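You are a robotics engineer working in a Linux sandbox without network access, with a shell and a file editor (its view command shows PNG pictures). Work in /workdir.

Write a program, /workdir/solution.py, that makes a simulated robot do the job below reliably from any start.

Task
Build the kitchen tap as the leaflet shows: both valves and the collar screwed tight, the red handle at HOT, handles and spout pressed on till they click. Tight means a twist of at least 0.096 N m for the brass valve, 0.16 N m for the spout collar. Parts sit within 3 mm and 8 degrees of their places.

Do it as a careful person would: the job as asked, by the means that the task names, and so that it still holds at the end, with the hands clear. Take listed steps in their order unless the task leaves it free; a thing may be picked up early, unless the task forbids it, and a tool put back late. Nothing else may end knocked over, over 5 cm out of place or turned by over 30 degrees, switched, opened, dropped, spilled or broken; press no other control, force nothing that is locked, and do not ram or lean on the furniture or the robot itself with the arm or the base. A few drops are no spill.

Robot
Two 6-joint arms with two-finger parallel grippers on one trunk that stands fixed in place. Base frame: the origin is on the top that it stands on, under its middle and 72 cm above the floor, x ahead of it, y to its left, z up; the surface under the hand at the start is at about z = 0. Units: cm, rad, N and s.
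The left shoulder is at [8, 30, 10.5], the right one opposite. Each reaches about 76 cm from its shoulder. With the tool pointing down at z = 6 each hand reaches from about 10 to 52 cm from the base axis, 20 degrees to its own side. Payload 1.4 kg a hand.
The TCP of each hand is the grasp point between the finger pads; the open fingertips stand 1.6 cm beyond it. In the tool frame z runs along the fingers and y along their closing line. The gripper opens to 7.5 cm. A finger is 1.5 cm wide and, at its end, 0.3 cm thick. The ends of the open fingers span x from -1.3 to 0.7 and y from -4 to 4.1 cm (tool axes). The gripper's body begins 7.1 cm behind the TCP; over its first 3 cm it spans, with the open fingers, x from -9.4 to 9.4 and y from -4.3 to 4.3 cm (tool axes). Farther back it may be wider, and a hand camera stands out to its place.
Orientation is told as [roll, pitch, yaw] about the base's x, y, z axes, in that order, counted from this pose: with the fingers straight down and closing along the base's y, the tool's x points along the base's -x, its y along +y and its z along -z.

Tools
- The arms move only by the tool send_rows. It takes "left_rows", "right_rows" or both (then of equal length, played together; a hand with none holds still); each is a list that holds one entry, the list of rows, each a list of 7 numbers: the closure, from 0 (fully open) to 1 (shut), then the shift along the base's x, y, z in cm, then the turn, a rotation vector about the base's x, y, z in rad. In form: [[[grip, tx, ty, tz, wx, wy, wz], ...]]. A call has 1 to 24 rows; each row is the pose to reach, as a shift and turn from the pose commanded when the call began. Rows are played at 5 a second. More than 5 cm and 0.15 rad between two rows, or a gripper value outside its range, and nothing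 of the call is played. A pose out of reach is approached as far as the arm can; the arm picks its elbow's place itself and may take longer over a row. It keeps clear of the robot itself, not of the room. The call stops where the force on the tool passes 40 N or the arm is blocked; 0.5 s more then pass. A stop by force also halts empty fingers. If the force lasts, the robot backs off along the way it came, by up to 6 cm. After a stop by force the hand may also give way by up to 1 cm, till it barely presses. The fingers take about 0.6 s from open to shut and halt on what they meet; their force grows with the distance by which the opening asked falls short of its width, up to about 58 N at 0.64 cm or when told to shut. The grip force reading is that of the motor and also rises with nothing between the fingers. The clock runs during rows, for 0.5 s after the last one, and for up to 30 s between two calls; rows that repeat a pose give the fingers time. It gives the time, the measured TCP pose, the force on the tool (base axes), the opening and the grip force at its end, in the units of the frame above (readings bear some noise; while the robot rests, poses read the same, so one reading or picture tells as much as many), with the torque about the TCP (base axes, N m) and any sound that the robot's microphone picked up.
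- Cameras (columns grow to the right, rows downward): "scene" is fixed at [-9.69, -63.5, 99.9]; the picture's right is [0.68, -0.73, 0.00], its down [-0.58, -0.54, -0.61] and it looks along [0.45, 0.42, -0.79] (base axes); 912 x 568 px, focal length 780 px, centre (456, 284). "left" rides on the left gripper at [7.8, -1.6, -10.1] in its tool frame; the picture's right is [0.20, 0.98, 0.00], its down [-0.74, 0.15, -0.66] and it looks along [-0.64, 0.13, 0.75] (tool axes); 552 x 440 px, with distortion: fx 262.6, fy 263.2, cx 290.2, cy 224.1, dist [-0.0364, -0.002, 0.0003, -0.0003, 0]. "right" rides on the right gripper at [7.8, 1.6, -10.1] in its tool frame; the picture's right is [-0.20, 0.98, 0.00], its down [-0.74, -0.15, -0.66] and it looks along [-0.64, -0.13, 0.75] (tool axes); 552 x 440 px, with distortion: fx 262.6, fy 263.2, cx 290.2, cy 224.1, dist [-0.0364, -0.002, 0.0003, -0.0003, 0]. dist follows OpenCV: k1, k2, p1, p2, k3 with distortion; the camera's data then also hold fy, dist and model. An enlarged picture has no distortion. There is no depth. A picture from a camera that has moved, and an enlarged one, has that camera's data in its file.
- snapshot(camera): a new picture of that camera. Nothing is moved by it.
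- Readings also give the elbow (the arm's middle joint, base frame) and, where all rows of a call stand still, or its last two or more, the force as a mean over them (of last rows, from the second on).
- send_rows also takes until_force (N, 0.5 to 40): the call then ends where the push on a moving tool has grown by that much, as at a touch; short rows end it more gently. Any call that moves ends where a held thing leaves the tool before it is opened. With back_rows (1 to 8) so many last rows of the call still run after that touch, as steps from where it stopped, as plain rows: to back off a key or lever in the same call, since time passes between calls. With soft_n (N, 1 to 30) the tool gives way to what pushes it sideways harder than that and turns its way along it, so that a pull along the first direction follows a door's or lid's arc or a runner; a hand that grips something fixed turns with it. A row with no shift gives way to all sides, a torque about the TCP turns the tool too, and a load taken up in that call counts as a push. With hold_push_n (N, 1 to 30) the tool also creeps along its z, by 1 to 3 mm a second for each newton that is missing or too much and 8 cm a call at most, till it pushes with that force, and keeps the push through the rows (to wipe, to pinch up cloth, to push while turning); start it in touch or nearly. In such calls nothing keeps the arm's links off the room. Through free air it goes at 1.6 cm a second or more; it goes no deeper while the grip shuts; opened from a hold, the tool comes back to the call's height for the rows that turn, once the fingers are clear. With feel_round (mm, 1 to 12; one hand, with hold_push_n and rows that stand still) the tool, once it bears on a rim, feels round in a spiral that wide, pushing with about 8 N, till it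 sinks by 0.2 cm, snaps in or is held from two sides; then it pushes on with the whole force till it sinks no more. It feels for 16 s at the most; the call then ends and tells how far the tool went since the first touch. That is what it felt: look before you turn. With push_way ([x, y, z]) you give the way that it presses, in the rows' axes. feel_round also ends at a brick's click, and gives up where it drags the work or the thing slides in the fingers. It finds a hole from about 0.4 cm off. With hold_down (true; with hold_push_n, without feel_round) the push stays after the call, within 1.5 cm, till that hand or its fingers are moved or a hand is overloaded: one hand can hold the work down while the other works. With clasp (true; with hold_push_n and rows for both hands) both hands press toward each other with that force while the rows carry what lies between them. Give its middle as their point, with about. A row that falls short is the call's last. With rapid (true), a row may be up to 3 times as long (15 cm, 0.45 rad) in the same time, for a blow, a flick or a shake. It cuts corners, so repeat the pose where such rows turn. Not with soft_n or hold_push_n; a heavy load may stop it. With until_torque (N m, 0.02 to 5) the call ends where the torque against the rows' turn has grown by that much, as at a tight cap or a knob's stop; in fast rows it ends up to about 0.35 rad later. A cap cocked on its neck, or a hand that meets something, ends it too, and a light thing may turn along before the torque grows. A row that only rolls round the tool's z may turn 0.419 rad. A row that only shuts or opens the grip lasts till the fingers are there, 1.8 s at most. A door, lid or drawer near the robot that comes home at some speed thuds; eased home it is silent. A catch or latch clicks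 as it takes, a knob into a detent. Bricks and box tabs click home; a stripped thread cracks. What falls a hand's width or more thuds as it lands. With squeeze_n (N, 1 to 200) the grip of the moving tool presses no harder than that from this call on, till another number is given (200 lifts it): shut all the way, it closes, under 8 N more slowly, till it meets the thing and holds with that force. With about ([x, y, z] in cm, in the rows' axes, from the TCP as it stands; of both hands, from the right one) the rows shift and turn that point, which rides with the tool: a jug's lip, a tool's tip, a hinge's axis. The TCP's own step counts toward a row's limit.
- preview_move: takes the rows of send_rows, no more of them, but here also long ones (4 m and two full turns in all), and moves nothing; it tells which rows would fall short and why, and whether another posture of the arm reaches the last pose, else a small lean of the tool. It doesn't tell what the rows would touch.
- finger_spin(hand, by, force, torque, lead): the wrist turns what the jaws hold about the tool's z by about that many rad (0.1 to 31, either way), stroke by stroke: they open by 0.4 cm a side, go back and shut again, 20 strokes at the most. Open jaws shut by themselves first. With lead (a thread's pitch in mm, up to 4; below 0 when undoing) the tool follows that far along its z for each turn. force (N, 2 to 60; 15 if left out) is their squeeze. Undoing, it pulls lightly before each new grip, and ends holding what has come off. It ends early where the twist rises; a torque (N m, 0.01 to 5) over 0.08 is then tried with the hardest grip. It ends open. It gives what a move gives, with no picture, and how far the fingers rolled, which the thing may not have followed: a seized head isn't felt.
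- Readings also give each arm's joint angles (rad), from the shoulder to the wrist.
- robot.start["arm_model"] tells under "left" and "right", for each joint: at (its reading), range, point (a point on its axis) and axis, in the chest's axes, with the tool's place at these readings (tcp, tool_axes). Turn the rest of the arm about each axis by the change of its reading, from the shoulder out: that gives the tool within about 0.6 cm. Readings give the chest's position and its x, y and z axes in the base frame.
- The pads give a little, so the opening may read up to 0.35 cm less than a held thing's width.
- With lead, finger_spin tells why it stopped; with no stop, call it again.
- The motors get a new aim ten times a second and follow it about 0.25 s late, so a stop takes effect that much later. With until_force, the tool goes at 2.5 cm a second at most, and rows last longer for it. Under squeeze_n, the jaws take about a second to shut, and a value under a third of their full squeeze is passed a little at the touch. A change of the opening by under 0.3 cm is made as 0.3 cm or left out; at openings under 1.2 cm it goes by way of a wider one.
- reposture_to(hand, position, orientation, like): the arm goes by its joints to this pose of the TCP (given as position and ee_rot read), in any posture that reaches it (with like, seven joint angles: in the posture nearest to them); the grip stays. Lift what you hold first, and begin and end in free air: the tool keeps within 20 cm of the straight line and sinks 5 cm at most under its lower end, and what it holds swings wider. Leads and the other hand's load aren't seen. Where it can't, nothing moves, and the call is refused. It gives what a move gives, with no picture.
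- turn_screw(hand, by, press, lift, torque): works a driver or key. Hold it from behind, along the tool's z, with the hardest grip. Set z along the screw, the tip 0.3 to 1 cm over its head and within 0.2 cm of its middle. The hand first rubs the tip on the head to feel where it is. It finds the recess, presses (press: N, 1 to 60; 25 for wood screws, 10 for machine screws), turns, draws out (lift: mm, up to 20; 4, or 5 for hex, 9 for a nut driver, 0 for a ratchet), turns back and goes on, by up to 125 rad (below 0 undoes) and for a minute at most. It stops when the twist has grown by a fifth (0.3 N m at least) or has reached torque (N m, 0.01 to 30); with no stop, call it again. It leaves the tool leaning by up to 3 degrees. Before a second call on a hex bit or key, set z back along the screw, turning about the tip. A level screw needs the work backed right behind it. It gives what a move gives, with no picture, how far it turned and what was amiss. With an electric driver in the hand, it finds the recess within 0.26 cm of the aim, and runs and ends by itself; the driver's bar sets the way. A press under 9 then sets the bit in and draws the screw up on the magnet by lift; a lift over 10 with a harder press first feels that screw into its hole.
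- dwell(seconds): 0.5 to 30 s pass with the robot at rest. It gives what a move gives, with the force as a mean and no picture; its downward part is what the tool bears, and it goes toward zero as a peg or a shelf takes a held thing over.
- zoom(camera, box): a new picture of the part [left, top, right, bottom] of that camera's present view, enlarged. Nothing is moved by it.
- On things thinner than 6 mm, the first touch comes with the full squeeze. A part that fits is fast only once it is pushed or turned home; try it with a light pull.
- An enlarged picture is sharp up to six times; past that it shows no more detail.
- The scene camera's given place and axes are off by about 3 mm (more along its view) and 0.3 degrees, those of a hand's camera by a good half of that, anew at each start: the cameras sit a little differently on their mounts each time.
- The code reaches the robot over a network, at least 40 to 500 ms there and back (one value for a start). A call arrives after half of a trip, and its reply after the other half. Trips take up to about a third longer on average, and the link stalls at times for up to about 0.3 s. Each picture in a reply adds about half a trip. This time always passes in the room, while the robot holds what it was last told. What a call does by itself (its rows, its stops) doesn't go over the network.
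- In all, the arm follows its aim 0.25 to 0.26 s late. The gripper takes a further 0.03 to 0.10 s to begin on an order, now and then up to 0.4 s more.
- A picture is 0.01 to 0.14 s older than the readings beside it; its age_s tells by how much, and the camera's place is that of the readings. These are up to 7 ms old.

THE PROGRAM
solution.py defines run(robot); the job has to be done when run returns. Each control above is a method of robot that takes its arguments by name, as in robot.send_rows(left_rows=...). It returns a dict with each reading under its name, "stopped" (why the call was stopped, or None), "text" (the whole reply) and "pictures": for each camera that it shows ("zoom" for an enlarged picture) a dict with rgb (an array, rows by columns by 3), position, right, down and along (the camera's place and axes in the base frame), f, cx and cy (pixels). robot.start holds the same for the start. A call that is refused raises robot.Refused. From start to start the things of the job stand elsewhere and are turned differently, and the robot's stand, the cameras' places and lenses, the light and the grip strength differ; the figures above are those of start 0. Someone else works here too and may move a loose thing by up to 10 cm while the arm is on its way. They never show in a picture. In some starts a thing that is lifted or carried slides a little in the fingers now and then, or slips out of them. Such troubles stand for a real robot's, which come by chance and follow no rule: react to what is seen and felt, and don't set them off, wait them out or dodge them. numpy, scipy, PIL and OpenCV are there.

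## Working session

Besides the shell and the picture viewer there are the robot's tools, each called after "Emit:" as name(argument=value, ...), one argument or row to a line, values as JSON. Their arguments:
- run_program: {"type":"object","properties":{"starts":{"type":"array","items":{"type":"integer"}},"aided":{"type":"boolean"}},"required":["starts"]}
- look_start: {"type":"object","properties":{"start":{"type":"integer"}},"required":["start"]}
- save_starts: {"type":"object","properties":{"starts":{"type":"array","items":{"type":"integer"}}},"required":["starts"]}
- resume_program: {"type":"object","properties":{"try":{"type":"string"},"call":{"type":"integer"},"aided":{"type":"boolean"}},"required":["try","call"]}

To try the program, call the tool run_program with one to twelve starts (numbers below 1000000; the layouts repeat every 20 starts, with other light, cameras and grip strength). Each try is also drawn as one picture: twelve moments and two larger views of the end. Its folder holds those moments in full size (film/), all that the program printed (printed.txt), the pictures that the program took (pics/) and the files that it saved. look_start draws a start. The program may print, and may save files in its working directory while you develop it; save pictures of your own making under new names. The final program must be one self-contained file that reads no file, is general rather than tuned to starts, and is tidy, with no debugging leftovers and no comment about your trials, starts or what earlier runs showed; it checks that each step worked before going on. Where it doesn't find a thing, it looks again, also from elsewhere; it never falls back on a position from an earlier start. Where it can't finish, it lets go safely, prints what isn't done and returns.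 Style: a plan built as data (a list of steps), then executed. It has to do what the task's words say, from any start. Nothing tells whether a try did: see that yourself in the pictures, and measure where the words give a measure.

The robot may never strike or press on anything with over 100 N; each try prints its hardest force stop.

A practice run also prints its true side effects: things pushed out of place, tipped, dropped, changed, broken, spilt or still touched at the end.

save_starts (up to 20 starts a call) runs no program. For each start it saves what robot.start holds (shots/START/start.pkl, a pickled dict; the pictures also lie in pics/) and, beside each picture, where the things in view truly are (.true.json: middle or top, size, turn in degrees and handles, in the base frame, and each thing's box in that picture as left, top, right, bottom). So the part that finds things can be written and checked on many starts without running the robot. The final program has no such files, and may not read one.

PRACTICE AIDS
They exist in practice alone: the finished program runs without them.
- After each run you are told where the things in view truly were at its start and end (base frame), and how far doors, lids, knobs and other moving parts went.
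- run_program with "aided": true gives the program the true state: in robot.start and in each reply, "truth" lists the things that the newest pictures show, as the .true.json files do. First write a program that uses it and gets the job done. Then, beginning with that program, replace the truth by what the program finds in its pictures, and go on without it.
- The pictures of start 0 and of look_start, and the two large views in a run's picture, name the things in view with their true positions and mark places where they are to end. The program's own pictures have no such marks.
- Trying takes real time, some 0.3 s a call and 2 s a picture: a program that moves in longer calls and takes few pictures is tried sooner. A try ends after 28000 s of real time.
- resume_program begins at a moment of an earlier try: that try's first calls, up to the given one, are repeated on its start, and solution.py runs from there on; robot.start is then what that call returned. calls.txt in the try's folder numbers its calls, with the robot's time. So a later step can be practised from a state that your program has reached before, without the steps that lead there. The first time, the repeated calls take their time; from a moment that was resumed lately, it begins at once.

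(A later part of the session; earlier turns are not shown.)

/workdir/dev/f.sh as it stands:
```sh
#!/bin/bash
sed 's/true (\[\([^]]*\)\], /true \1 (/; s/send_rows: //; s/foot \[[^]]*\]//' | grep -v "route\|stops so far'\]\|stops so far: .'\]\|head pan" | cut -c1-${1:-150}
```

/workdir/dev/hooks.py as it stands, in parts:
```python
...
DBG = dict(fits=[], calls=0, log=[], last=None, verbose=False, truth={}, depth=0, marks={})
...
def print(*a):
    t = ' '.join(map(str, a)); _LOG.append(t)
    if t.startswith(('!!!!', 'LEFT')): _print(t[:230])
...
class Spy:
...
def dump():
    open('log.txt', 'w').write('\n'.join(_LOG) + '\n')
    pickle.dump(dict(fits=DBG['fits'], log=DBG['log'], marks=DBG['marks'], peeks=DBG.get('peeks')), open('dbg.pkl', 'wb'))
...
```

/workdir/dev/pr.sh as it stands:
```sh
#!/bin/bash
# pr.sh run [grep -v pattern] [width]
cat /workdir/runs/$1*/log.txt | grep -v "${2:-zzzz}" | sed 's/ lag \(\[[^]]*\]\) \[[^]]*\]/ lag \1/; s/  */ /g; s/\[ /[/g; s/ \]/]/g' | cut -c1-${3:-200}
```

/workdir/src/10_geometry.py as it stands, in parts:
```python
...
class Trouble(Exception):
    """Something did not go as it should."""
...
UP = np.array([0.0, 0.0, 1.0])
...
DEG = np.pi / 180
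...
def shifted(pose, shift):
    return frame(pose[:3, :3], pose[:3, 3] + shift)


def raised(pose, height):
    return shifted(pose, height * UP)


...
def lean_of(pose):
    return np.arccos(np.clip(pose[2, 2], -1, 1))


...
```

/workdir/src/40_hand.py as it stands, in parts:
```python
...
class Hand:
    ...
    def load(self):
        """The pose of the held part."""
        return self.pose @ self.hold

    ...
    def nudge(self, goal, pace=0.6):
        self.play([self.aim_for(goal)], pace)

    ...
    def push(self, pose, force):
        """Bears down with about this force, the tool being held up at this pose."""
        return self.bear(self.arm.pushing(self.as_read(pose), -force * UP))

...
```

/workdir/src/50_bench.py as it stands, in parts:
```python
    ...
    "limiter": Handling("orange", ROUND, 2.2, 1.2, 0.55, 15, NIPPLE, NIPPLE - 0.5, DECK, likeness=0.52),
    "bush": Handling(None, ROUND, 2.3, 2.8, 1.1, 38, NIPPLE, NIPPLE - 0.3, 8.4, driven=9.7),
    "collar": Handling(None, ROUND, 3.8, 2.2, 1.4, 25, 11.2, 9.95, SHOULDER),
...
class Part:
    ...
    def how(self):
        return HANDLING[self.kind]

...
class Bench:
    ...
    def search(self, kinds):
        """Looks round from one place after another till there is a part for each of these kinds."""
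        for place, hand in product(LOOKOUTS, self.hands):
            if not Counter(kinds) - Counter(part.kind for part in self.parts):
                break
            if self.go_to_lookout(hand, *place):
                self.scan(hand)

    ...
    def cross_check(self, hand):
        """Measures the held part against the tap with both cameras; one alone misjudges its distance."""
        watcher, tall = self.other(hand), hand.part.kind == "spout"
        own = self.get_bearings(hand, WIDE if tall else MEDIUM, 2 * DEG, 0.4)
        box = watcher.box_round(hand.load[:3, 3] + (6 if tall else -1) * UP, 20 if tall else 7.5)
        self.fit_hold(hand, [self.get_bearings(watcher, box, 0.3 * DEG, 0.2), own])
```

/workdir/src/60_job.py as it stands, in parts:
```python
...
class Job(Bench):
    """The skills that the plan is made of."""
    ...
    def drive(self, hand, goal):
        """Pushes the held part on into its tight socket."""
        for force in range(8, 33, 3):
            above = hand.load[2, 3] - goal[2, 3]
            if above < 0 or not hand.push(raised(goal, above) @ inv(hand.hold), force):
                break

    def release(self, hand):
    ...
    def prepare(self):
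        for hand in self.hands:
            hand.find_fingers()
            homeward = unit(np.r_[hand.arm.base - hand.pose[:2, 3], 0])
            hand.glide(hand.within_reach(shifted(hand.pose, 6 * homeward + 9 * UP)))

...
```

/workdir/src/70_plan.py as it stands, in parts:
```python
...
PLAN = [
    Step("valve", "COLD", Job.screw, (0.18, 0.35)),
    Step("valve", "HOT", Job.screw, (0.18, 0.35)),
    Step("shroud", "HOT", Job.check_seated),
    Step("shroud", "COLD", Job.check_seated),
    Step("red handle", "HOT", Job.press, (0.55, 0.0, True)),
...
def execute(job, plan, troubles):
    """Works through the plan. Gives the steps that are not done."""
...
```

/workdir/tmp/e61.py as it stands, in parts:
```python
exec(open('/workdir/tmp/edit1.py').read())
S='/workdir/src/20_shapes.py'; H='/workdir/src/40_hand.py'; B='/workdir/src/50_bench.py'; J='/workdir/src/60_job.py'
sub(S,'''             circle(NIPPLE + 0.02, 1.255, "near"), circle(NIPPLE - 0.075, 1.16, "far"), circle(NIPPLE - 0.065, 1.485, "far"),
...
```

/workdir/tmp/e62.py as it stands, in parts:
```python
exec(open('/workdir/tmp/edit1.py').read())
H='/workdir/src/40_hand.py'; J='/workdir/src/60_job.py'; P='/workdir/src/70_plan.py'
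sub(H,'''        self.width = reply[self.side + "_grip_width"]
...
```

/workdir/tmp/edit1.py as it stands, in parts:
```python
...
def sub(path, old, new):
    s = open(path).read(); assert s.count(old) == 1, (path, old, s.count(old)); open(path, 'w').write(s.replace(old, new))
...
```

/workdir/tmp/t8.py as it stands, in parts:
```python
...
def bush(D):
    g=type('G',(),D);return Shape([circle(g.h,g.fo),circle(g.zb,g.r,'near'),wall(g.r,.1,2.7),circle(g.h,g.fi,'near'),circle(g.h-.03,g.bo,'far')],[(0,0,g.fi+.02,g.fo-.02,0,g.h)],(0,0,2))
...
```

```bash
cd /workdir; for s in 028_start32 028_start33 028_start34; do echo == $s; dev/pr.sh $s | dev/f.sh 170 | awk '/bush/{f=1} f' | awk '/line_up|lower/{g=1} g' | head -45; done
```

```text
== 028_start32
[111] lowered short -0.07 [0.04 -0.03] | r tcp [35.86 -12.8 12.52] yaw 29.7 lag [0.06 0.12 0.14] F [0.8 0.8 0.9] w 1.62
 fit#139 [112] tap 0.66 c0.58 n287 d=[0.06 0.05 -0.03] rot=[0.01 0.83 0.09]
 fit#140 [113] tap 0.63 c0.29 n663 d=[-0.02 -0.03 -0.02] rot=[0.01 0.06 -0.03]
 fit#141 [113, 112] valve 0.62 c0.20 n104 d=[0.12 0.03 -0.02] rot=[0.25 1.22 -0.65]
 fit#142 [113, 112] valve 0.62 c0.20 n104 d=[0.13 0.03 -0.02] rot=[0.32 1.47 -0.85]
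[113] hold2  valve est [36.41 -12.52 10.85] lean 0.5 true 36.4, -12.5, 10.8 (-90.0, 0) | r tcp [35.76 -12.83 12.6] yaw 29.6 lag [0.1 0.09 0.08] F [0.8 0.8 0.9] w 1.62
sits_true True valve [0.03 -0.01 -0.] lean 0.5
 fit#143 [116] valve 0.72 c0.37 n315 d=[0.02 -0.02 -0.03] rot=[0.24 -0.29 0.32]
[116] follow 0.72 valve est [36.4 -12.5 10.82] lean 0.0 true 36.4, -12.5, 10.8 (-90.0, 0) | r tcp [35.74 -12.81 12.59] yaw 29.6 lag [-0. 0.01 0.01] F [0.4 -0.4 -0.7] w 3.
== mark 0p at call 117
 fit#144 [123] tap 0.60 c0.50 n345 d=[0.13 -0.17 -0.03] rot=[-0.18 0.68 -0.28]
 fit#145 [124] valve 0.70 c0.34 n316 d=[-0.07 -0. 0.06] rot=[-0.15 -0.66 -0.33]
[124] follow 0.77 valve est [36.4 -12.5 10.87] lean 0.0 true 36.4, -12.5, 10.8 (-90.0, 0) | r tcp [34.79 -13.06 17.08] yaw 29.5 lag [0.13 -0.04 -0.15] F [-2.2 -0.9 -1.4] 
 fit#146 [129] valve 0.68 c0.37 n315 d=[-0.03 0.07 0.01] rot=[-0.18 -0.73 0.11]
[129] follow 0.78 valve est [36.4 -12.5 10.88] lean 0.0 true 36.4, -12.5, 10.8 (-90.0, 0) | r tcp [35.92 -12.77 13.29] yaw 29.2 lag [0.02 -0.14 -0.44] F [-0.6 0.3 -0.5] w
 fit#147 [149] valve 0.72 c0.41 n308 d=[0.17 -0.02 -0.03] rot=[-0.19 -1.4 0.84]
[149] follow 0.57 valve est [36.5 -12.5 10.67] lean 0.0 true 36.5, -12.5, 10.7 (-88.0, 0) | r tcp [36.14 -12.53 12.56] yaw -29.2 lag [0.03 0.19 -0.16] F [-1.4 -1.1 -0.6] 
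 fit#148 [166] valve 0.71 c0.41 n314 d=[0.04 0.05 0.03] rot=[0.56 -1.54 -59.87]
[166] follow 0.43 valve est [36.5 -12.5 10.53] lean 0.0 true 36.6, -12.5, 10.5 (-86.0, 0) | r tcp [36.24 -12.48 12.29] yaw -27.3 lag [0.15 0.2 -0.06] F [-1.4 -1.9 -1.9] w
 fit#149 [186] valve 0.68 c0.40 n311 d=[-0.01 0. -0.01] rot=[-0.14 -1.34 -0.43]
[186] follow 0.24 valve est [36.5 -12.5 10.34] lean 0.0 true 36.6, -12.5, 10.3 (-84.0, 0) | r tcp [36.01 -12.49 12.3] yaw -24.9 lag [0.2 0.28 -0.03] F [-1.2 -2.4 -0.5] w 
 fit#150 [207] valve 0.69 c0.36 n315 d=[-0.01 0.01 0.01] rot=[-0.15 -1.26 0.92]
[207] follow 0.07 valve est [36.5 -12.5 10.17] lean 0.0 true 36.6, -12.5, 10.1 (-81.0, 0) | r tcp [36.16 -12.47 11.93] yaw -22.9 lag [0.22 0.26 -0.14] F [-0.6 -2.1 -0.8] 
 [215] stopped in row 3 (right hand): the torque grew by the amount asked; the commanded pose is now the measured one ['stopped in row 3 (right hand): the torque grew by 
[220] tighten True T [0.04, 0.05, 0.57] | r tcp [35.98 -12.93 12.02] yaw 86.8 lag [-0.04 0.06 0.01] F [0.6 -1.3 0.1] w 1.6
 fit#151 [223] tap 0.60 c0.43 n258 d=[-0.36 -0.03 -0.03] rot=[-0.17 -0.18 0.18]
 fit#152 [224] valve 0.69 c0.44 n318 d=[0.02 -0.01 0.04] rot=[-0.64 0.08 1.51]
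[224] follow 0.10 valve est [36.5 -12.5 10.2] lean 0.0 true 36.6, -12.5, 10.1 (-90.0, 0) | r tcp [35.96 -12.7 12.13] yaw 83.3 lag [0.14 -0.13 -0.04] F [-0.7 -0.8 -0.2] w 
== mark 1 at call 225
#### step 1 valve at HOT
plan valve HOT left tilt 12 pick -30 place -31
 fit#153 [231] valve 0.70 c0.39 n194 d=[0.41 0.29 -0.59] rot=[1.46 -0.99 -1.52]
[231] locate valve est [43.08 13.33 3.9] lean 0.0 true 42.8, 13.0, 3.9 (-90.0, 0) | l tcp [41.7 13.92 11.85] yaw -29.5 lag [-0.08 -0.16 -0.25] F [-3.1 2.3 -2.] w 3.91
 fit#154 [234] valve 0.72 c0.34 n310 d=[0.06 0.14 0.04] rot=[-0.07 -0.02 0.63]
[234] locate valve est [43.13 13.47 3.9] lean 0.0 true 42.8, 13.0, 3.9 (-90.0, 0) | l tcp [42.25 13.75 9.16] yaw -31.3 lag [-0.07 -0.01 -0.41] F [0.4 -0.8 1.3] w 3.91
 fit#155 [236] valve 0.74 c0.35 n310 d=[-0.04 -0.06 -0.01] rot=[-0.12 -0.1 0.09]
[236] locate valve est [43.1 13.41 3.9] lean 0.0 true 42.8, 13.0, 3.9 (-90.0, 0) | l tcp [42.82 13.55 6.57] yaw -31.1 lag [-0.06 -0.05 -0.63] F [0.8 -0.2 1.] w 3.91
 fit#156 [239] valve 0.70 c0.32 n310 d=[0.01 -0.06 0.01] rot=[-0.05 0.02 -0.13]
[239] locate valve est [43.11 13.35 3.9] lean 0.0 true 42.8, 13.0, 3.9 (-90.0, 0) | l tcp [42.99 13.4 5.64] yaw -31.1 lag [-0.18 0.01 -0.5] F [-0.4 -0.2 0.7] w 3.91
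 fit#157 [243] valve 0.75 c0.36 n206 d=[0.06 -0.04 0.12] rot=[-0.57 0.65 -0.69]
 fit#158 [243] valve 0.75 c0.36 n206 d=[0.06 -0.04 0.12] rot=[-0.59 0.71 -0.83]
[243] hold1  valve est [43.17 13.39 3.86] lean 0.7 true 42.8, 13.1, 3.9 (-91.0, 1) | l tcp [42.92 13.4 5.57] yaw -31.0 lag [-0.11 -0.06 -0.32] F [-0.5 -0.4 1.4] w 1.64
 fit#159 [245] valve 0.76 c0.36 n206 d=[0. -0. -0.] rot=[-0.05 -0.02 -0.17]
 fit#160 [245] valve 0.76 c0.36 n206 d=[0. -0. -0.] rot=[-0.05 -0.01 -0.2]
[245] hold1  valve est [42.97 13.52 6.07] lean 1.4 true 42.7, 13.2, 6.1 (-91.0, 1) | l tcp [42.74 13.52 7.78] yaw -31.1 lag [0.07 -0.18 0.47] F [-1.3 1.1 -1.7] w 1.64
== 028_start33
[106] lowered short 0.01 [0.05 -0.03] | r tcp [35.86 -12.81 12.61] yaw 29.8 lag [0.12 0.21 -0.17] F [-0.2 0. 0.5] w 1.62
 fit#117 [107] tap 0.72 c0.58 n318 d=[0.01 0.06 -0.03] rot=[-0.08 0.21 -0.03]
 fit#118 [108] tap 0.64 c0.27 n657 d=[0.07 -0.05 -0.01] rot=[0.04 0.28 0.06]
 fit#119 [108, 107] valve 0.67 c0.16 n102 d=[-0.01 -0.01 0.02] rot=[0.31 -0.68 -0.51]
 fit#120 [108, 107] valve 0.67 c0.16 n102 d=[-0.01 -0.01 0.02] rot=[0.33 -0.76 -0.65]
[108] hold2  valve est [36.48 -12.53 10.96] lean 0.9 true 36.5, -12.5, 11.0 (-91.0, 1) | r tcp [35.75 -12.8 12.69] yaw 29.9 lag [0.22 0.14 -0.23] F [-0.2 0. 0.5] w 1.62
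sits_true True valve [0.01 0. 0.11] lean 0.9
 fit#121 [111] valve 0.79 c0.34 n315 d=[0.04 -0.01 -0.14] rot=[0.22 0.5 -0.13]
[111] follow 0.72 valve est [36.5 -12.5 10.82] lean 0.0 true 36.5, -12.5, 10.8 (-91.0, 0) | r tcp [35.71 -12.79 12.68] yaw 29.9 lag [0.01 -0. 0.] F [-0.1 0.4 -1.] w 3.12
== mark 0p at call 112
 fit#122 [118] tap 0.69 c0.48 n345 d=[0.13 -0.05 -0.18] rot=[-0.38 0.65 0.07]
 fit#123 [119] valve 0.76 c0.30 n319 d=[-0.05 -0.01 0.05] rot=[-0.22 -0.21 -0.38]
[119] follow 0.78 valve est [36.5 -12.5 10.88] lean 0.0 true 36.5, -12.5, 10.8 (-91.0, 0) | r tcp [34.67 -13.26 17.49] yaw 29.0 lag [0.14 0.07 -0.41] F [-0.1 -0.4 0.2] w 
 fit#124 [124] valve 0.77 c0.35 n315 d=[-0.07 0.06 -0.] rot=[-0.14 -0.42 0.04]
[124] follow 0.77 valve est [36.5 -12.5 10.87] lean 0.0 true 36.5, -12.5, 10.8 (-91.0, 0) | r tcp [35.73 -12.67 13.25] yaw 29.1 lag [0.15 -0.01 -0.41] F [-1.8 -0.7 -0.5] 
 fit#125 [142] valve 0.79 c0.38 n309 d=[0.49 -0.05 -0.03] rot=[0.1 -1.81 -0.22]
[142] follow 0.57 valve est [36.5 -12.5 10.67] lean 0.0 true 36.5, -12.5, 10.7 (-92.0, 0) | r tcp [35.85 -12.41 12.56] yaw -31.9 lag [-0.16 0.32 -0.16] F [0.2 -1.9 -0.8] 
 fit#126 [165] valve 0.78 c0.35 n317 d=[0.08 -0.04 -0.05] rot=[-0.02 -2.02 -0.15]
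[165] follow 0.34 valve est [36.5 -12.5 10.44] lean 0.0 true 36.6, -12.5, 10.5 (-92.0, 0) | r tcp [36.49 -11.96 12.51] yaw -31.7 lag [0.07 0.42 0.02] F [0.5 -0.5 -0.8] w 
 fit#127 [196] valve 0.80 c0.36 n299 d=[0.01 0.04 0.] rot=[-0.02 -1.93 -0.3]
[196] follow 0.16 valve est [36.5 -12.5 10.26] lean 0.0 true 36.6, -12.5, 10.3 (-90.0, 0) | r tcp [36.54 -11.88 12.09] yaw -30.2 lag [0.4 0.45 0.06] F [-0.9 -1.9 -1.5] w 
 [220] stopped in row 16 (right hand): the torque grew by the amount asked; the commanded pose is now the measured one ['stopped in row 16 (right hand): the torque grew b
[230] tighten True T [0.38, -0.16, 0.54] | r tcp [36. -12.42 11.77] yaw -32.9 lag [0.03 0.1 0.03] F [-1.5 -4.2 -0.7] w 1.61
 fit#128 [233] tap 0.74 c0.53 n338 d=[-0.02 -0.07 -0.07] rot=[0.05 -1.82 0.41]
 fit#129 [234] valve 0.81 c0.37 n318 d=[-0.04 0.01 0.09] rot=[-0.29 -0.37 1.]
[234] follow 0.07 valve est [36.5 -12.5 10.17] lean 0.0 true 36.5, -12.5, 10.1 (-91.0, 0) | r tcp [36.1 -12.31 12.02] yaw -35.3 lag [-0.05 0.05 -0.06] F [-1.2 0.6 0.3] w 
== mark 1 at call 235
#### step 1 valve at HOT
plan valve HOT left tilt 12 pick -30 place -30
 fit#130 [240] valve 0.72 c0.37 n196 d=[0.38 0.05 -0.41] rot=[0.78 -0.19 -1.05]
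[240] locate valve est [43.04 13.18 3.9] lean 0.0 true 42.8, 13.0, 3.9 (-90.0, 0) | l tcp [41.21 14.09 11.58] yaw -29.1 lag [0.07 -0.26 -0.19] F [-1.8 0.4 -0.9] w 3.9
 fit#131 [244] valve 0.72 c0.32 n320 d=[-0.02 -0. 0.04] rot=[-0.14 -0.14 0.2]
[244] locate valve est [43.02 13.17 3.9] lean 0.0 true 42.8, 13.0, 3.9 (-90.0, 0) | l tcp [41.94 13.57 8.79] yaw -30.5 lag [0.04 -0.12 -0.29] F [0.4 -0.5 0.2] w 3.9
 fit#132 [246] valve 0.74 c0.32 n318 d=[-0.01 0.01 -0.01] rot=[0.05 0.04 -0.02]
[246] locate valve est [43.01 13.18 3.9] lean 0.0 true 42.8, 13.0, 3.9 (-90.0, 0) | l tcp [42.55 13.25 6.74] yaw -30.6 lag [-0.03 -0.08 -0.68] F [0.2 0.7 0.9] w 3.9
 fit#133 [252] valve 0.72 c0.30 n319 d=[0.01 0.05 -0.02] rot=[-0.08 0.03 0.22]
[252] locate valve est [43.03 13.23 3.9] lean 0.0 true 42.8, 13.0, 3.9 (-90.0, 0) | l tcp [42.48 13.31 5.55] yaw -30.7 lag [0.03 -0.06 -0.47] F [1. -0.7 1.] w 3.9
 fit#134 [256] valve 0.77 c0.36 n192 d=[0.16 -0.16 0.26] rot=[0.48 -0.51 0.13]
 fit#135 [256] valve 0.77 c0.36 n192 d=[0.16 -0.16 0.26] rot=[0.5 -0.54 0.19]
[256] hold1  valve est [43.05 13.26 3.89] lean 0.8 true 42.8, 13.0, 3.9 (-90.0, 1) | l tcp [42.46 13.4 5.34] yaw -30.9 lag [0.12 -0.08 -0.27] F [0.6 -0.7 1.] w 1.65
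 fit#136 [258] valve 0.77 c0.34 n191 d=[-0. 0. 0.] rot=[-0.09 -0.05 -0.13]
 fit#137 [258] valve 0.77 c0.34 n191 d=[-0. 0. 0.] rot=[-0.12 -0.07 -0.18]
[258] hold1  valve est [42.89 13.36 6.09] lean 1.0 true 42.6, 13.1, 6.1 (-90.0, 1) | l tcp [42.32 13.49 7.54] yaw -30.9 lag [0.26 -0.17 0.53] F [-0.7 0.5 -2.5] w 1.65
 fit#138 [264] tap 0.71 c0.41 n473 d=[-0.63 -0.07 0.33] rot=[-0.07 3.63 0.68]
 fit#139 [265] tap 0.70 c0.51 n398 d=[0.19 -0. 0.] rot=[-0.73 0.54 0.03]
== 028_start34
[121] lowered short 1.35 [0.49 0.34] | r tcp [37.48 -12.43 13.94] yaw 31.8 lag [-0.19 -0.26 -1.02] F [2. 0.7 5.2] w 1.61
 fit#130 [124] tap 0.66 c0.56 n332 d=[-0.05 0.1 -0.06] rot=[-0.19 -0.17 -0.01]
 fit#131 [125] tap 0.62 c0.28 n615 d=[0.01 0.01 -0.01] rot=[-0.02 -0.08 0.05]
 fit#132 [125, 124] valve 0.67 c0.15 n104 d=[0. -0. 0.] rot=[0.01 -0. -0.01]
 fit#133 [125, 124] valve 0.67 c0.15 n104 d=[0. -0. 0.] rot=[-0.01 -0.03 -0.01]
[125] hold2  valve est [36.67 -12.6 13.15] lean 1.9 true 36.7, -12.6, 13.2 (-90.0, 2) | r tcp [37.27 -12.8 14.89] yaw 31.8 lag [0.26 0.27 0.4] F [-0.8 -0.4 -1.8] w 1.61
 fit#134 [128] tap 0.66 c0.56 n331 d=[0.01 0. 0.03] rot=[-0.09 0.13 0.1]
 fit#135 [129] tap 0.62 c0.27 n621 d=[-0.01 0. 0.01] rot=[0.01 0.02 0.02]
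 fit#136 [129, 128] valve 0.67 c0.14 n105 d=[0. 0. -0.] rot=[-0.06 0.11 0.]
 fit#137 [129, 128] valve 0.67 c0.14 n105 d=[0. 0. -0.] rot=[-0.06 0.11 0.01]
[129] hold2  valve est [36.51 -12.6 13.21] lean 0.3 true 36.5, -12.6, 13.2 (-90.0, 1) | r tcp [37.13 -12.76 14.97] yaw 31.3 lag [0.14 0.33 0.31] F [-0.7 -1.5 -2.4] w 1.61
[136] lowered short -0.01 [0.03 0.01] | r tcp [37.13 -12.65 12.6] yaw 31.2 lag [0.11 -0. -0.12] F [1.7 1.5 3.1] w 1.61
 fit#138 [137] tap 0.67 c0.54 n329 d=[0.05 -0.08 -0.03] rot=[0.12 -0.05 -0.18]
 fit#139 [138] tap 0.64 c0.27 n675 d=[0.04 -0.03 -0.03] rot=[-0. 0.05 -0.04]
 fit#140 [138, 137] valve 0.65 c0.19 n105 d=[0.03 0. -0.01] rot=[0.26 0.82 -0.11]
 fit#141 [138, 137] valve 0.65 c0.19 n105 d=[0.03 0. -0.01] rot=[0.27 0.89 -0.16]
[138] hold2  valve est [36.51 -12.51 10.85] lean 0.6 true 36.5, -12.5, 10.8 (-90.0, 0) | r tcp [37.13 -12.67 12.62] yaw 31.4 lag [0.07 0.1 -0.12] F [1.7 1.5 3.1] w 1.61
sits_true True valve [-0.02 -0.01 0.] lean 0.6
 fit#142 [141] valve 0.74 c0.35 n315 d=[0.05 -0.03 -0.01] rot=[0.22 0.44 -0.17]
[141] follow 0.74 valve est [36.5 -12.5 10.84] lean 0.0 true 36.5, -12.5, 10.8 (-90.0, 0) | r tcp [37.08 -12.67 12.62] yaw 31.3 lag [-0. 0.03 0.] F [1.5 1.3 0.1] w 3.1
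== mark 0p at call 142
 fit#143 [148] tap 0.56 c0.53 n341 d=[-0.43 0.01 0.35] rot=[0.15 -0.91 0.12]
 fit#144 [149] valve 0.73 c0.33 n310 d=[0.18 0. -0.12] rot=[0.5 1.78 0.2]
[149] follow 0.62 valve est [36.5 -12.5 10.72] lean 0.0 true 36.5, -12.5, 10.8 (-90.0, 0) | r tcp [36.34 -13.3 16.68] yaw 30.8 lag [0.1 0.08 -0.13] F [-0.2 -0.9 0.6] w 3.
 fit#145 [154] valve 0.73 c0.36 n316 d=[0.15 -0.03 0.01] rot=[0.55 1.69 0.13]
[154] follow 0.62 valve est [36.5 -12.5 10.72] lean 0.0 true 36.5, -12.5, 10.8 (-90.0, 0) | r tcp [36.9 -12.82 13.01] yaw 30.6 lag [0.06 0.06 -0.16] F [0.5 0. 1.] w 3.41
 fit#146 [177] valve 0.74 c0.38 n319 d=[-0.39 0.09 -0.03] rot=[0.46 2.36 -0.36]
[177] follow 0.42 valve est [36.5 -12.5 10.52] lean 0.0 true 36.5, -12.5, 10.7 (-86.0, 0) | r tcp [37.17 -12.53 12.26] yaw -25.0 lag [0.39 -0.04 0.06] F [0. 0.2 0.3] w 3.
 fit#147 [198] valve 0.72 c0.38 n317 d=[-0.03 -0.09 -0.08] rot=[0.29 2.19 -0.21]
[198] follow 0.16 valve est [36.5 -12.5 10.26] lean 0.0 true 36.4, -12.5, 10.5 (-83.0, 0) | r tcp [36.95 -12.44 11.93] yaw -21.3 lag [-0.02 -0.55 0.17] F [2. 1.3 0.6] w 3
 fit#148 [220] valve 0.70 c0.35 n281 d=[0.03 0. -0.04] rot=[0.15 2.07 -0.4]
[220] follow -0.06 valve est [36.5 -12.5 10.04] lean 0.0 true 36.4, -12.5, 10.3 (-79.0, 0) | r tcp [36.87 -12.75 11.65] yaw -17.6 lag [-0.2 -0.54 0.17] F [3.1 1.4 1.7] w 
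 fit#149 [241] valve 0.72 c0.33 n244 d=[0. 0.01 0.04] rot=[0.21 2.07 -0.5]
[241] follow -0.20 valve est [36.5 -12.5 9.9] lean 0.0 true 36.4, -12.5, 10.1 (-76.0, 0) | r tcp [36.67 -12.53 11.47] yaw -15.2 lag [-0.2 -0.4 0.17] F [2.7 1.4 -0.1] w 3.
 [246] stopped in row 3 (right hand): the torque grew by the amount asked; the commanded pose is now the measured one ['stopped in row 3 (right hand): the torque grew by 
[255] tighten True T [-0.02, 0.02, 0.4] | r tcp [37.9 -12.76 11.77] yaw 89.1 lag [0.03 -0.09 -0.04] F [1.3 0.5 0.4] w 1.61
 fit#150 [258] tap 0.55 c0.38 n246 d=[0.47 0. 0.41] rot=[-0.21 -0.29 -0.76]
 fit#151 [259] valve 0.70 c0.37 n222 d=[0.11 0.31 -0.17] rot=[1.61 1.71 2.28]
[259] follow -0.37 valve est [36.5 -12.5 9.73] lean 0.0 true 36.4, -12.5, 10.1 (-90.0, 0) | r tcp [37.16 -13.24 11.35] yaw 88.2 lag [-0.01 0.13 -0.02] F [-1.2 -1. -1.1] w
== mark 1 at call 260
#### step 1 valve at HOT
plan valve HOT left tilt 12 pick -29 place -29
 fit#152 [266] valve 0.72 c0.39 n201 d=[0.05 -0.4 0.01] rot=[0.53 0.11 -1.1]
[266] locate valve est [42.71 12.69 3.9] lean 0.0 true 42.8, 13.0, 3.9 (-90.0, 0) | l tcp [41.81 13.81 11.01] yaw -28.2 lag [0.23 0.09 -0.04] F [-2.2 1.5 -0.8] w 3.89
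 fit#153 [269] valve 0.74 c0.34 n316 d=[-0.07 -0.01 0.03] rot=[-0.26 -0.15 0.17]
```

```bash
cd /workdir; cat > tmp/bush.py <<'E'
import sys,re,glob
for d in sys.argv[1:]:
  for f in sorted(glob.glob(f'/workdir/runs/{d}*/log.txt')):
    L=open(f).read().split('\n')
    on=False; out=[]
    for l in L:
        if l.startswith('#### step'): on='bush' in l
        if l.startswith('== mark 7p'): on=False
        if not on: continue
        l=re.sub(r' +',' ',l).replace('[ ','[').replace(' ]',']')
        if l.startswith('plan'): out.append(l.split('middle')[1])
        m=re.search(r'lowered short (\S+) (\[.*?\]).*F (\[.*?\])',l)
        if m: out.append(f'LOW {m[1]} {m[2]} Fz{m[3].split()[-1][:-1]}')
        if l.startswith('sits_true'): out.append(l.replace('sits_true','ST').replace(' bush',''))
        m=re.search(r'push (\d+) (\w+) foot (\S+)',l)
        if m: out.append(f'{m[1]}:{m[3]}')
        m=re.search(r'follow (\S+) bush.*?(true.*?)? \|',l)
        if m: out.append(f'FOL {m[1]} {m[2] and m[2][-32:]}')
        if 'circle' in l: out.append('circ')
        if l.startswith('!!!!'): out.append(l[:70])
    print(f.split('/')[-2], ' '.join(out))
E
python3 tmp/bush.py 022 023 024 028
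```

```text
023_start1 
023_start4  right tilt 12 pick 52 place 40 LOW -0.04 [0.04 0.01] Fz5.3 FOL 1.90  ([36.6, -4.1, 11.9], -102.0, 1)
024_start20  right tilt 12 pick 52 place 40 LOW 0.08 [-0.01 -0.] Fz4. FOL 2.11  ([36.5, -3.9, 12.0], -101.0, 1)
024_start21  left tilt 16 pick -62 place -48 LOW 0.00 [-0.01 -0.01] Fz5.5 FOL 1.96 e ([36.5, -4.0, 11.9], -70.0, 3)
024_start22  right tilt 12 pick 53 place 40 LOW 0.07 [-0.02 0.04] Fz2.8 FOL 2.13  ([36.5, -4.0, 12.0], -101.0, 0)
024_start23  right tilt 12 pick 52 place 41 LOW 0.04 [0.01 0.04] Fz4.6 FOL 2.02 e ([36.6, -4.1, 12.0], -96.0, 1)
024_start24  right tilt 12 pick 52 place 40 LOW 0.02 [0.05 0.05] Fz3.7 FOL 1.93  ([36.6, -4.0, 11.9], -102.0, 1)
024_start25  right tilt 16 pick 52 place 40 LOW 0.06 [0.05 0.04] Fz4.6 FOL 2.05  ([36.5, -3.9, 12.0], -102.0, 1)
024_start26  right tilt 12 pick 53 place 41 LOW -0.04 [-0. -0.02] Fz4.6 FOL 1.99  ([36.5, -4.0, 11.9], -101.0, 0)
024_start27  right tilt 12 pick 53 place 41 LOW 0.07 [-0. 0.04] Fz4.1 FOL 2.10  ([36.4, -3.9, 12.0], -101.0, 1)
024_start28 
024_start29  right tilt 12 pick 52 place 41 LOW 0.23 [0.07 0.1] Fz6. FOL 1.80 e ([36.6, -4.0, 11.8], -98.0, 9) !!!! trouble Trouble('the bush is not seen in its socket') ['perform:1 !!!! trouble Trouble('the bush is not seen in its socket') ['perform:1
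024_start30  right tilt 12 pick 52 place 41 LOW 0.09 [0.04 0.02] Fz5.6 FOL 2.04 e ([36.6, -4.0, 12.0], -98.0, 2) FOL 0.60 e ([36.6, -3.9, 10.5], -96.0, 4) FOL 0.62 e ([36.6, -3.9, 10.5], -96.0, 4) FOL -0.14 ue ([36.6, -3.9, 9.8], -95.0, 3)
024_start31 
028_start32  right tilt 12 pick 53 place 40 LOW 0.09 [0.12 0.11] Fz5.4 ST True [0.11 0.13 0.21] lean 2.0 8:10.64 11:10.59 14:10.33 17:10.29 20:10.22 23:9.37 FOL 1.38 e ([36.4, -4.0, 11.3], -95.0, 8)
028_start33  right tilt 12 pick 53 place 41 LOW -0.00 [0.1 -0.01] Fz3. ST True [0.02 0.02 -0.01] lean 1.6 8:10.08 11:9.88 14:9.69 FOL 1.48  ([36.5, -3.9, 11.4], -102.0, 1)
028_start34  right tilt 16 pick 51 place 40 LOW 0.07 [0.01 0.08] Fz2.4 ST True [0.04 -0.02 0.14] lean 1.1 8:10.39 11:10.18 14:9.99 17:9.91 20:9.46 FOL 1.12  ([36.6, -4.0, 11.0], -100.0, 1)
028_start35  right tilt 12 pick 52 place 40 LOW 0.05 [0.07 0.04] Fz2.9 ST True [0.03 -0.06 0.] lean 1.0 8:10.24 11:10.02 14:9.79 17:9.44 FOL 1.26  ([36.8, -4.2, 11.1], -102.0, 0)
028_start36  right tilt 12 pick 53 place 40 LOW 0.04 [0.05 0.08] Fz1.5 ST True [-0.03 0.02 0.01] lean 0.2 8:10.22 11:9.96 14:9.70 17:9.42 FOL 1.21  ([36.5, -4.0, 11.2], -102.0, 1)
028_start37  right tilt 12 pick 53 place 41 LOW 0.04 [0.04 -0.02] Fz2.6 ST True [-0.03 -0.01 0.07] lean 0.6 8:10.19 11:9.92 14:9.85 17:9.64 FOL 1.48  ([36.4, -4.0, 11.4], -101.0, 0)
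028_start38  right tilt 12 pick 52 place 41 LOW 0.07 [0.02 0.01] Fz2.3 ST True [0.01 -0.09 0.02] lean 1.7 8:10.21 11:10.03 14:9.76 17:9.53 FOL 1.36  ([36.5, -4.0, 11.3], -102.0, 1)
028_start39  right tilt 12 pick 53 place 40 LOW 0.05 [-0.08 0.03] Fz2.6 ST True [-0.06 0.05 0.01] lean 1.8 8:10.23 11:9.99 14:9.87 17:9.67 FOL 1.53  ([36.5, -4.0, 11.4], -102.0, 1)
028_start40  right tilt 12 pick 53 place 41 LOW 0.00 [0.1 0.02] Fz2.6 ST True [0. 0.01 -0.03] lean 1.3 8:10.07 11:9.83 14:9.40 FOL 1.22  ([36.4, -3.9, 11.1], -102.0, 1)
028_start41  right tilt 16 pick 51 place 40 LOW 0.07 [0.02 0.07] Fz2.3 ST True [-0.02 -0.03 0.02] lean 1.6 8:10.21 11:9.97 14:9.94 17:9.74 20:9.63 FOL 1.34  ([36.5, -4.0, 11.3], -100.0, 1)
028_start42  right tilt 12 pick 53 place 41 LOW -0.01 [0.05 0.04] Fz2.6 ST True [0.01 0.03 -0.01] lean 1.7 8:10.11 11:9.92 14:9.67 FOL 1.50  ([36.5, -4.0, 11.4], -102.0, 1)
028_start43  right tilt 16 pick 52 place 41 LOW 0.03 [-0.06 -0.05] Fz1.4 ST True [0.05 -0.09 0.02] lean 1.6 8:10.20 11:9.96 14:9.74 17:9.51 FOL 1.28  ([36.6, -4.0, 11.2], -101.0, 1)
```

```bash
cd /workdir; python3 - <<'E'
exec(open('/workdir/tmp/edit1.py').read())
sub('src/60_job.py','''        """Pushes the held part on into its tight socket."""
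        for force in range(8, 33, 3):
            above = hand.load[2, 3] - goal[2, 3]
            if above < 0 or not hand.push(raised(goal, above) @ inv(hand.hold), force):
                break
''','''        """Pushes the held part on into its tight socket. On the rim or aslant it would tip, so that is mended first."""
        force = 5
        for _ in range(20):
            self.cross_check(hand)
            miss = hand.load[:3, 3] - goal[:3, 3]
            straight = raised(goal, miss[2]) @ inv(hand.hold)
            perched = hand.load[2, 3] > hand.part.how.let_go + 0.1 and norm(miss[:2]) > 0.08
            if miss[2] > 0 and (perched or lean_of(hand.load) > 4 * DEG):
                hand.nudge(straight, 0.12)
                continue
            force += 3
            if miss[2] < 0 or force > 32 or not hand.push(straight, force):
                return
        raise Trouble(f"the {hand.part.kind} does not go straight into its socket")
''')
sub('src/50_bench.py','driven=9.7','driven=9.8')
E
cp body.py tmp/body_old.py
cat > body.py <<'E'
def run(robot):
    global ATTEMPTS
    ATTEMPTS = 2; robot = Spy(robot); troubles = (Trouble, robot.Refused)
    rng = np.random.default_rng(int(abs(sum(robot.start['left_position']) + sum(robot.start['right_position']) * 7) * 1000))
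    a, r = rng.uniform(0, 2 * np.pi), rng.uniform(0.15, 0.3)
    off = r * np.array([np.cos(a), np.sin(a), 0]); print('OFFSET', off)
    line_up, lower = Job.line_up, Job.lower
    Job.line_up = lambda j, h, g: line_up(j, h, shifted(g, off))
    Job.lower = lambda j, h, g: min(0.2, lower(j, h, shifted(g, off + 0.1 * UP)))
    Job.sits_true = lambda j, h, g: True
    try:
        job = Job(robot); job.prepare(); DBG['job'] = job
        print('LEFT', [str(s) for s in execute(job, PLAN[7:8], troubles)])
    finally: dump()
E
./mk.sh
```

```text
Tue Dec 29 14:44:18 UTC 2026
```

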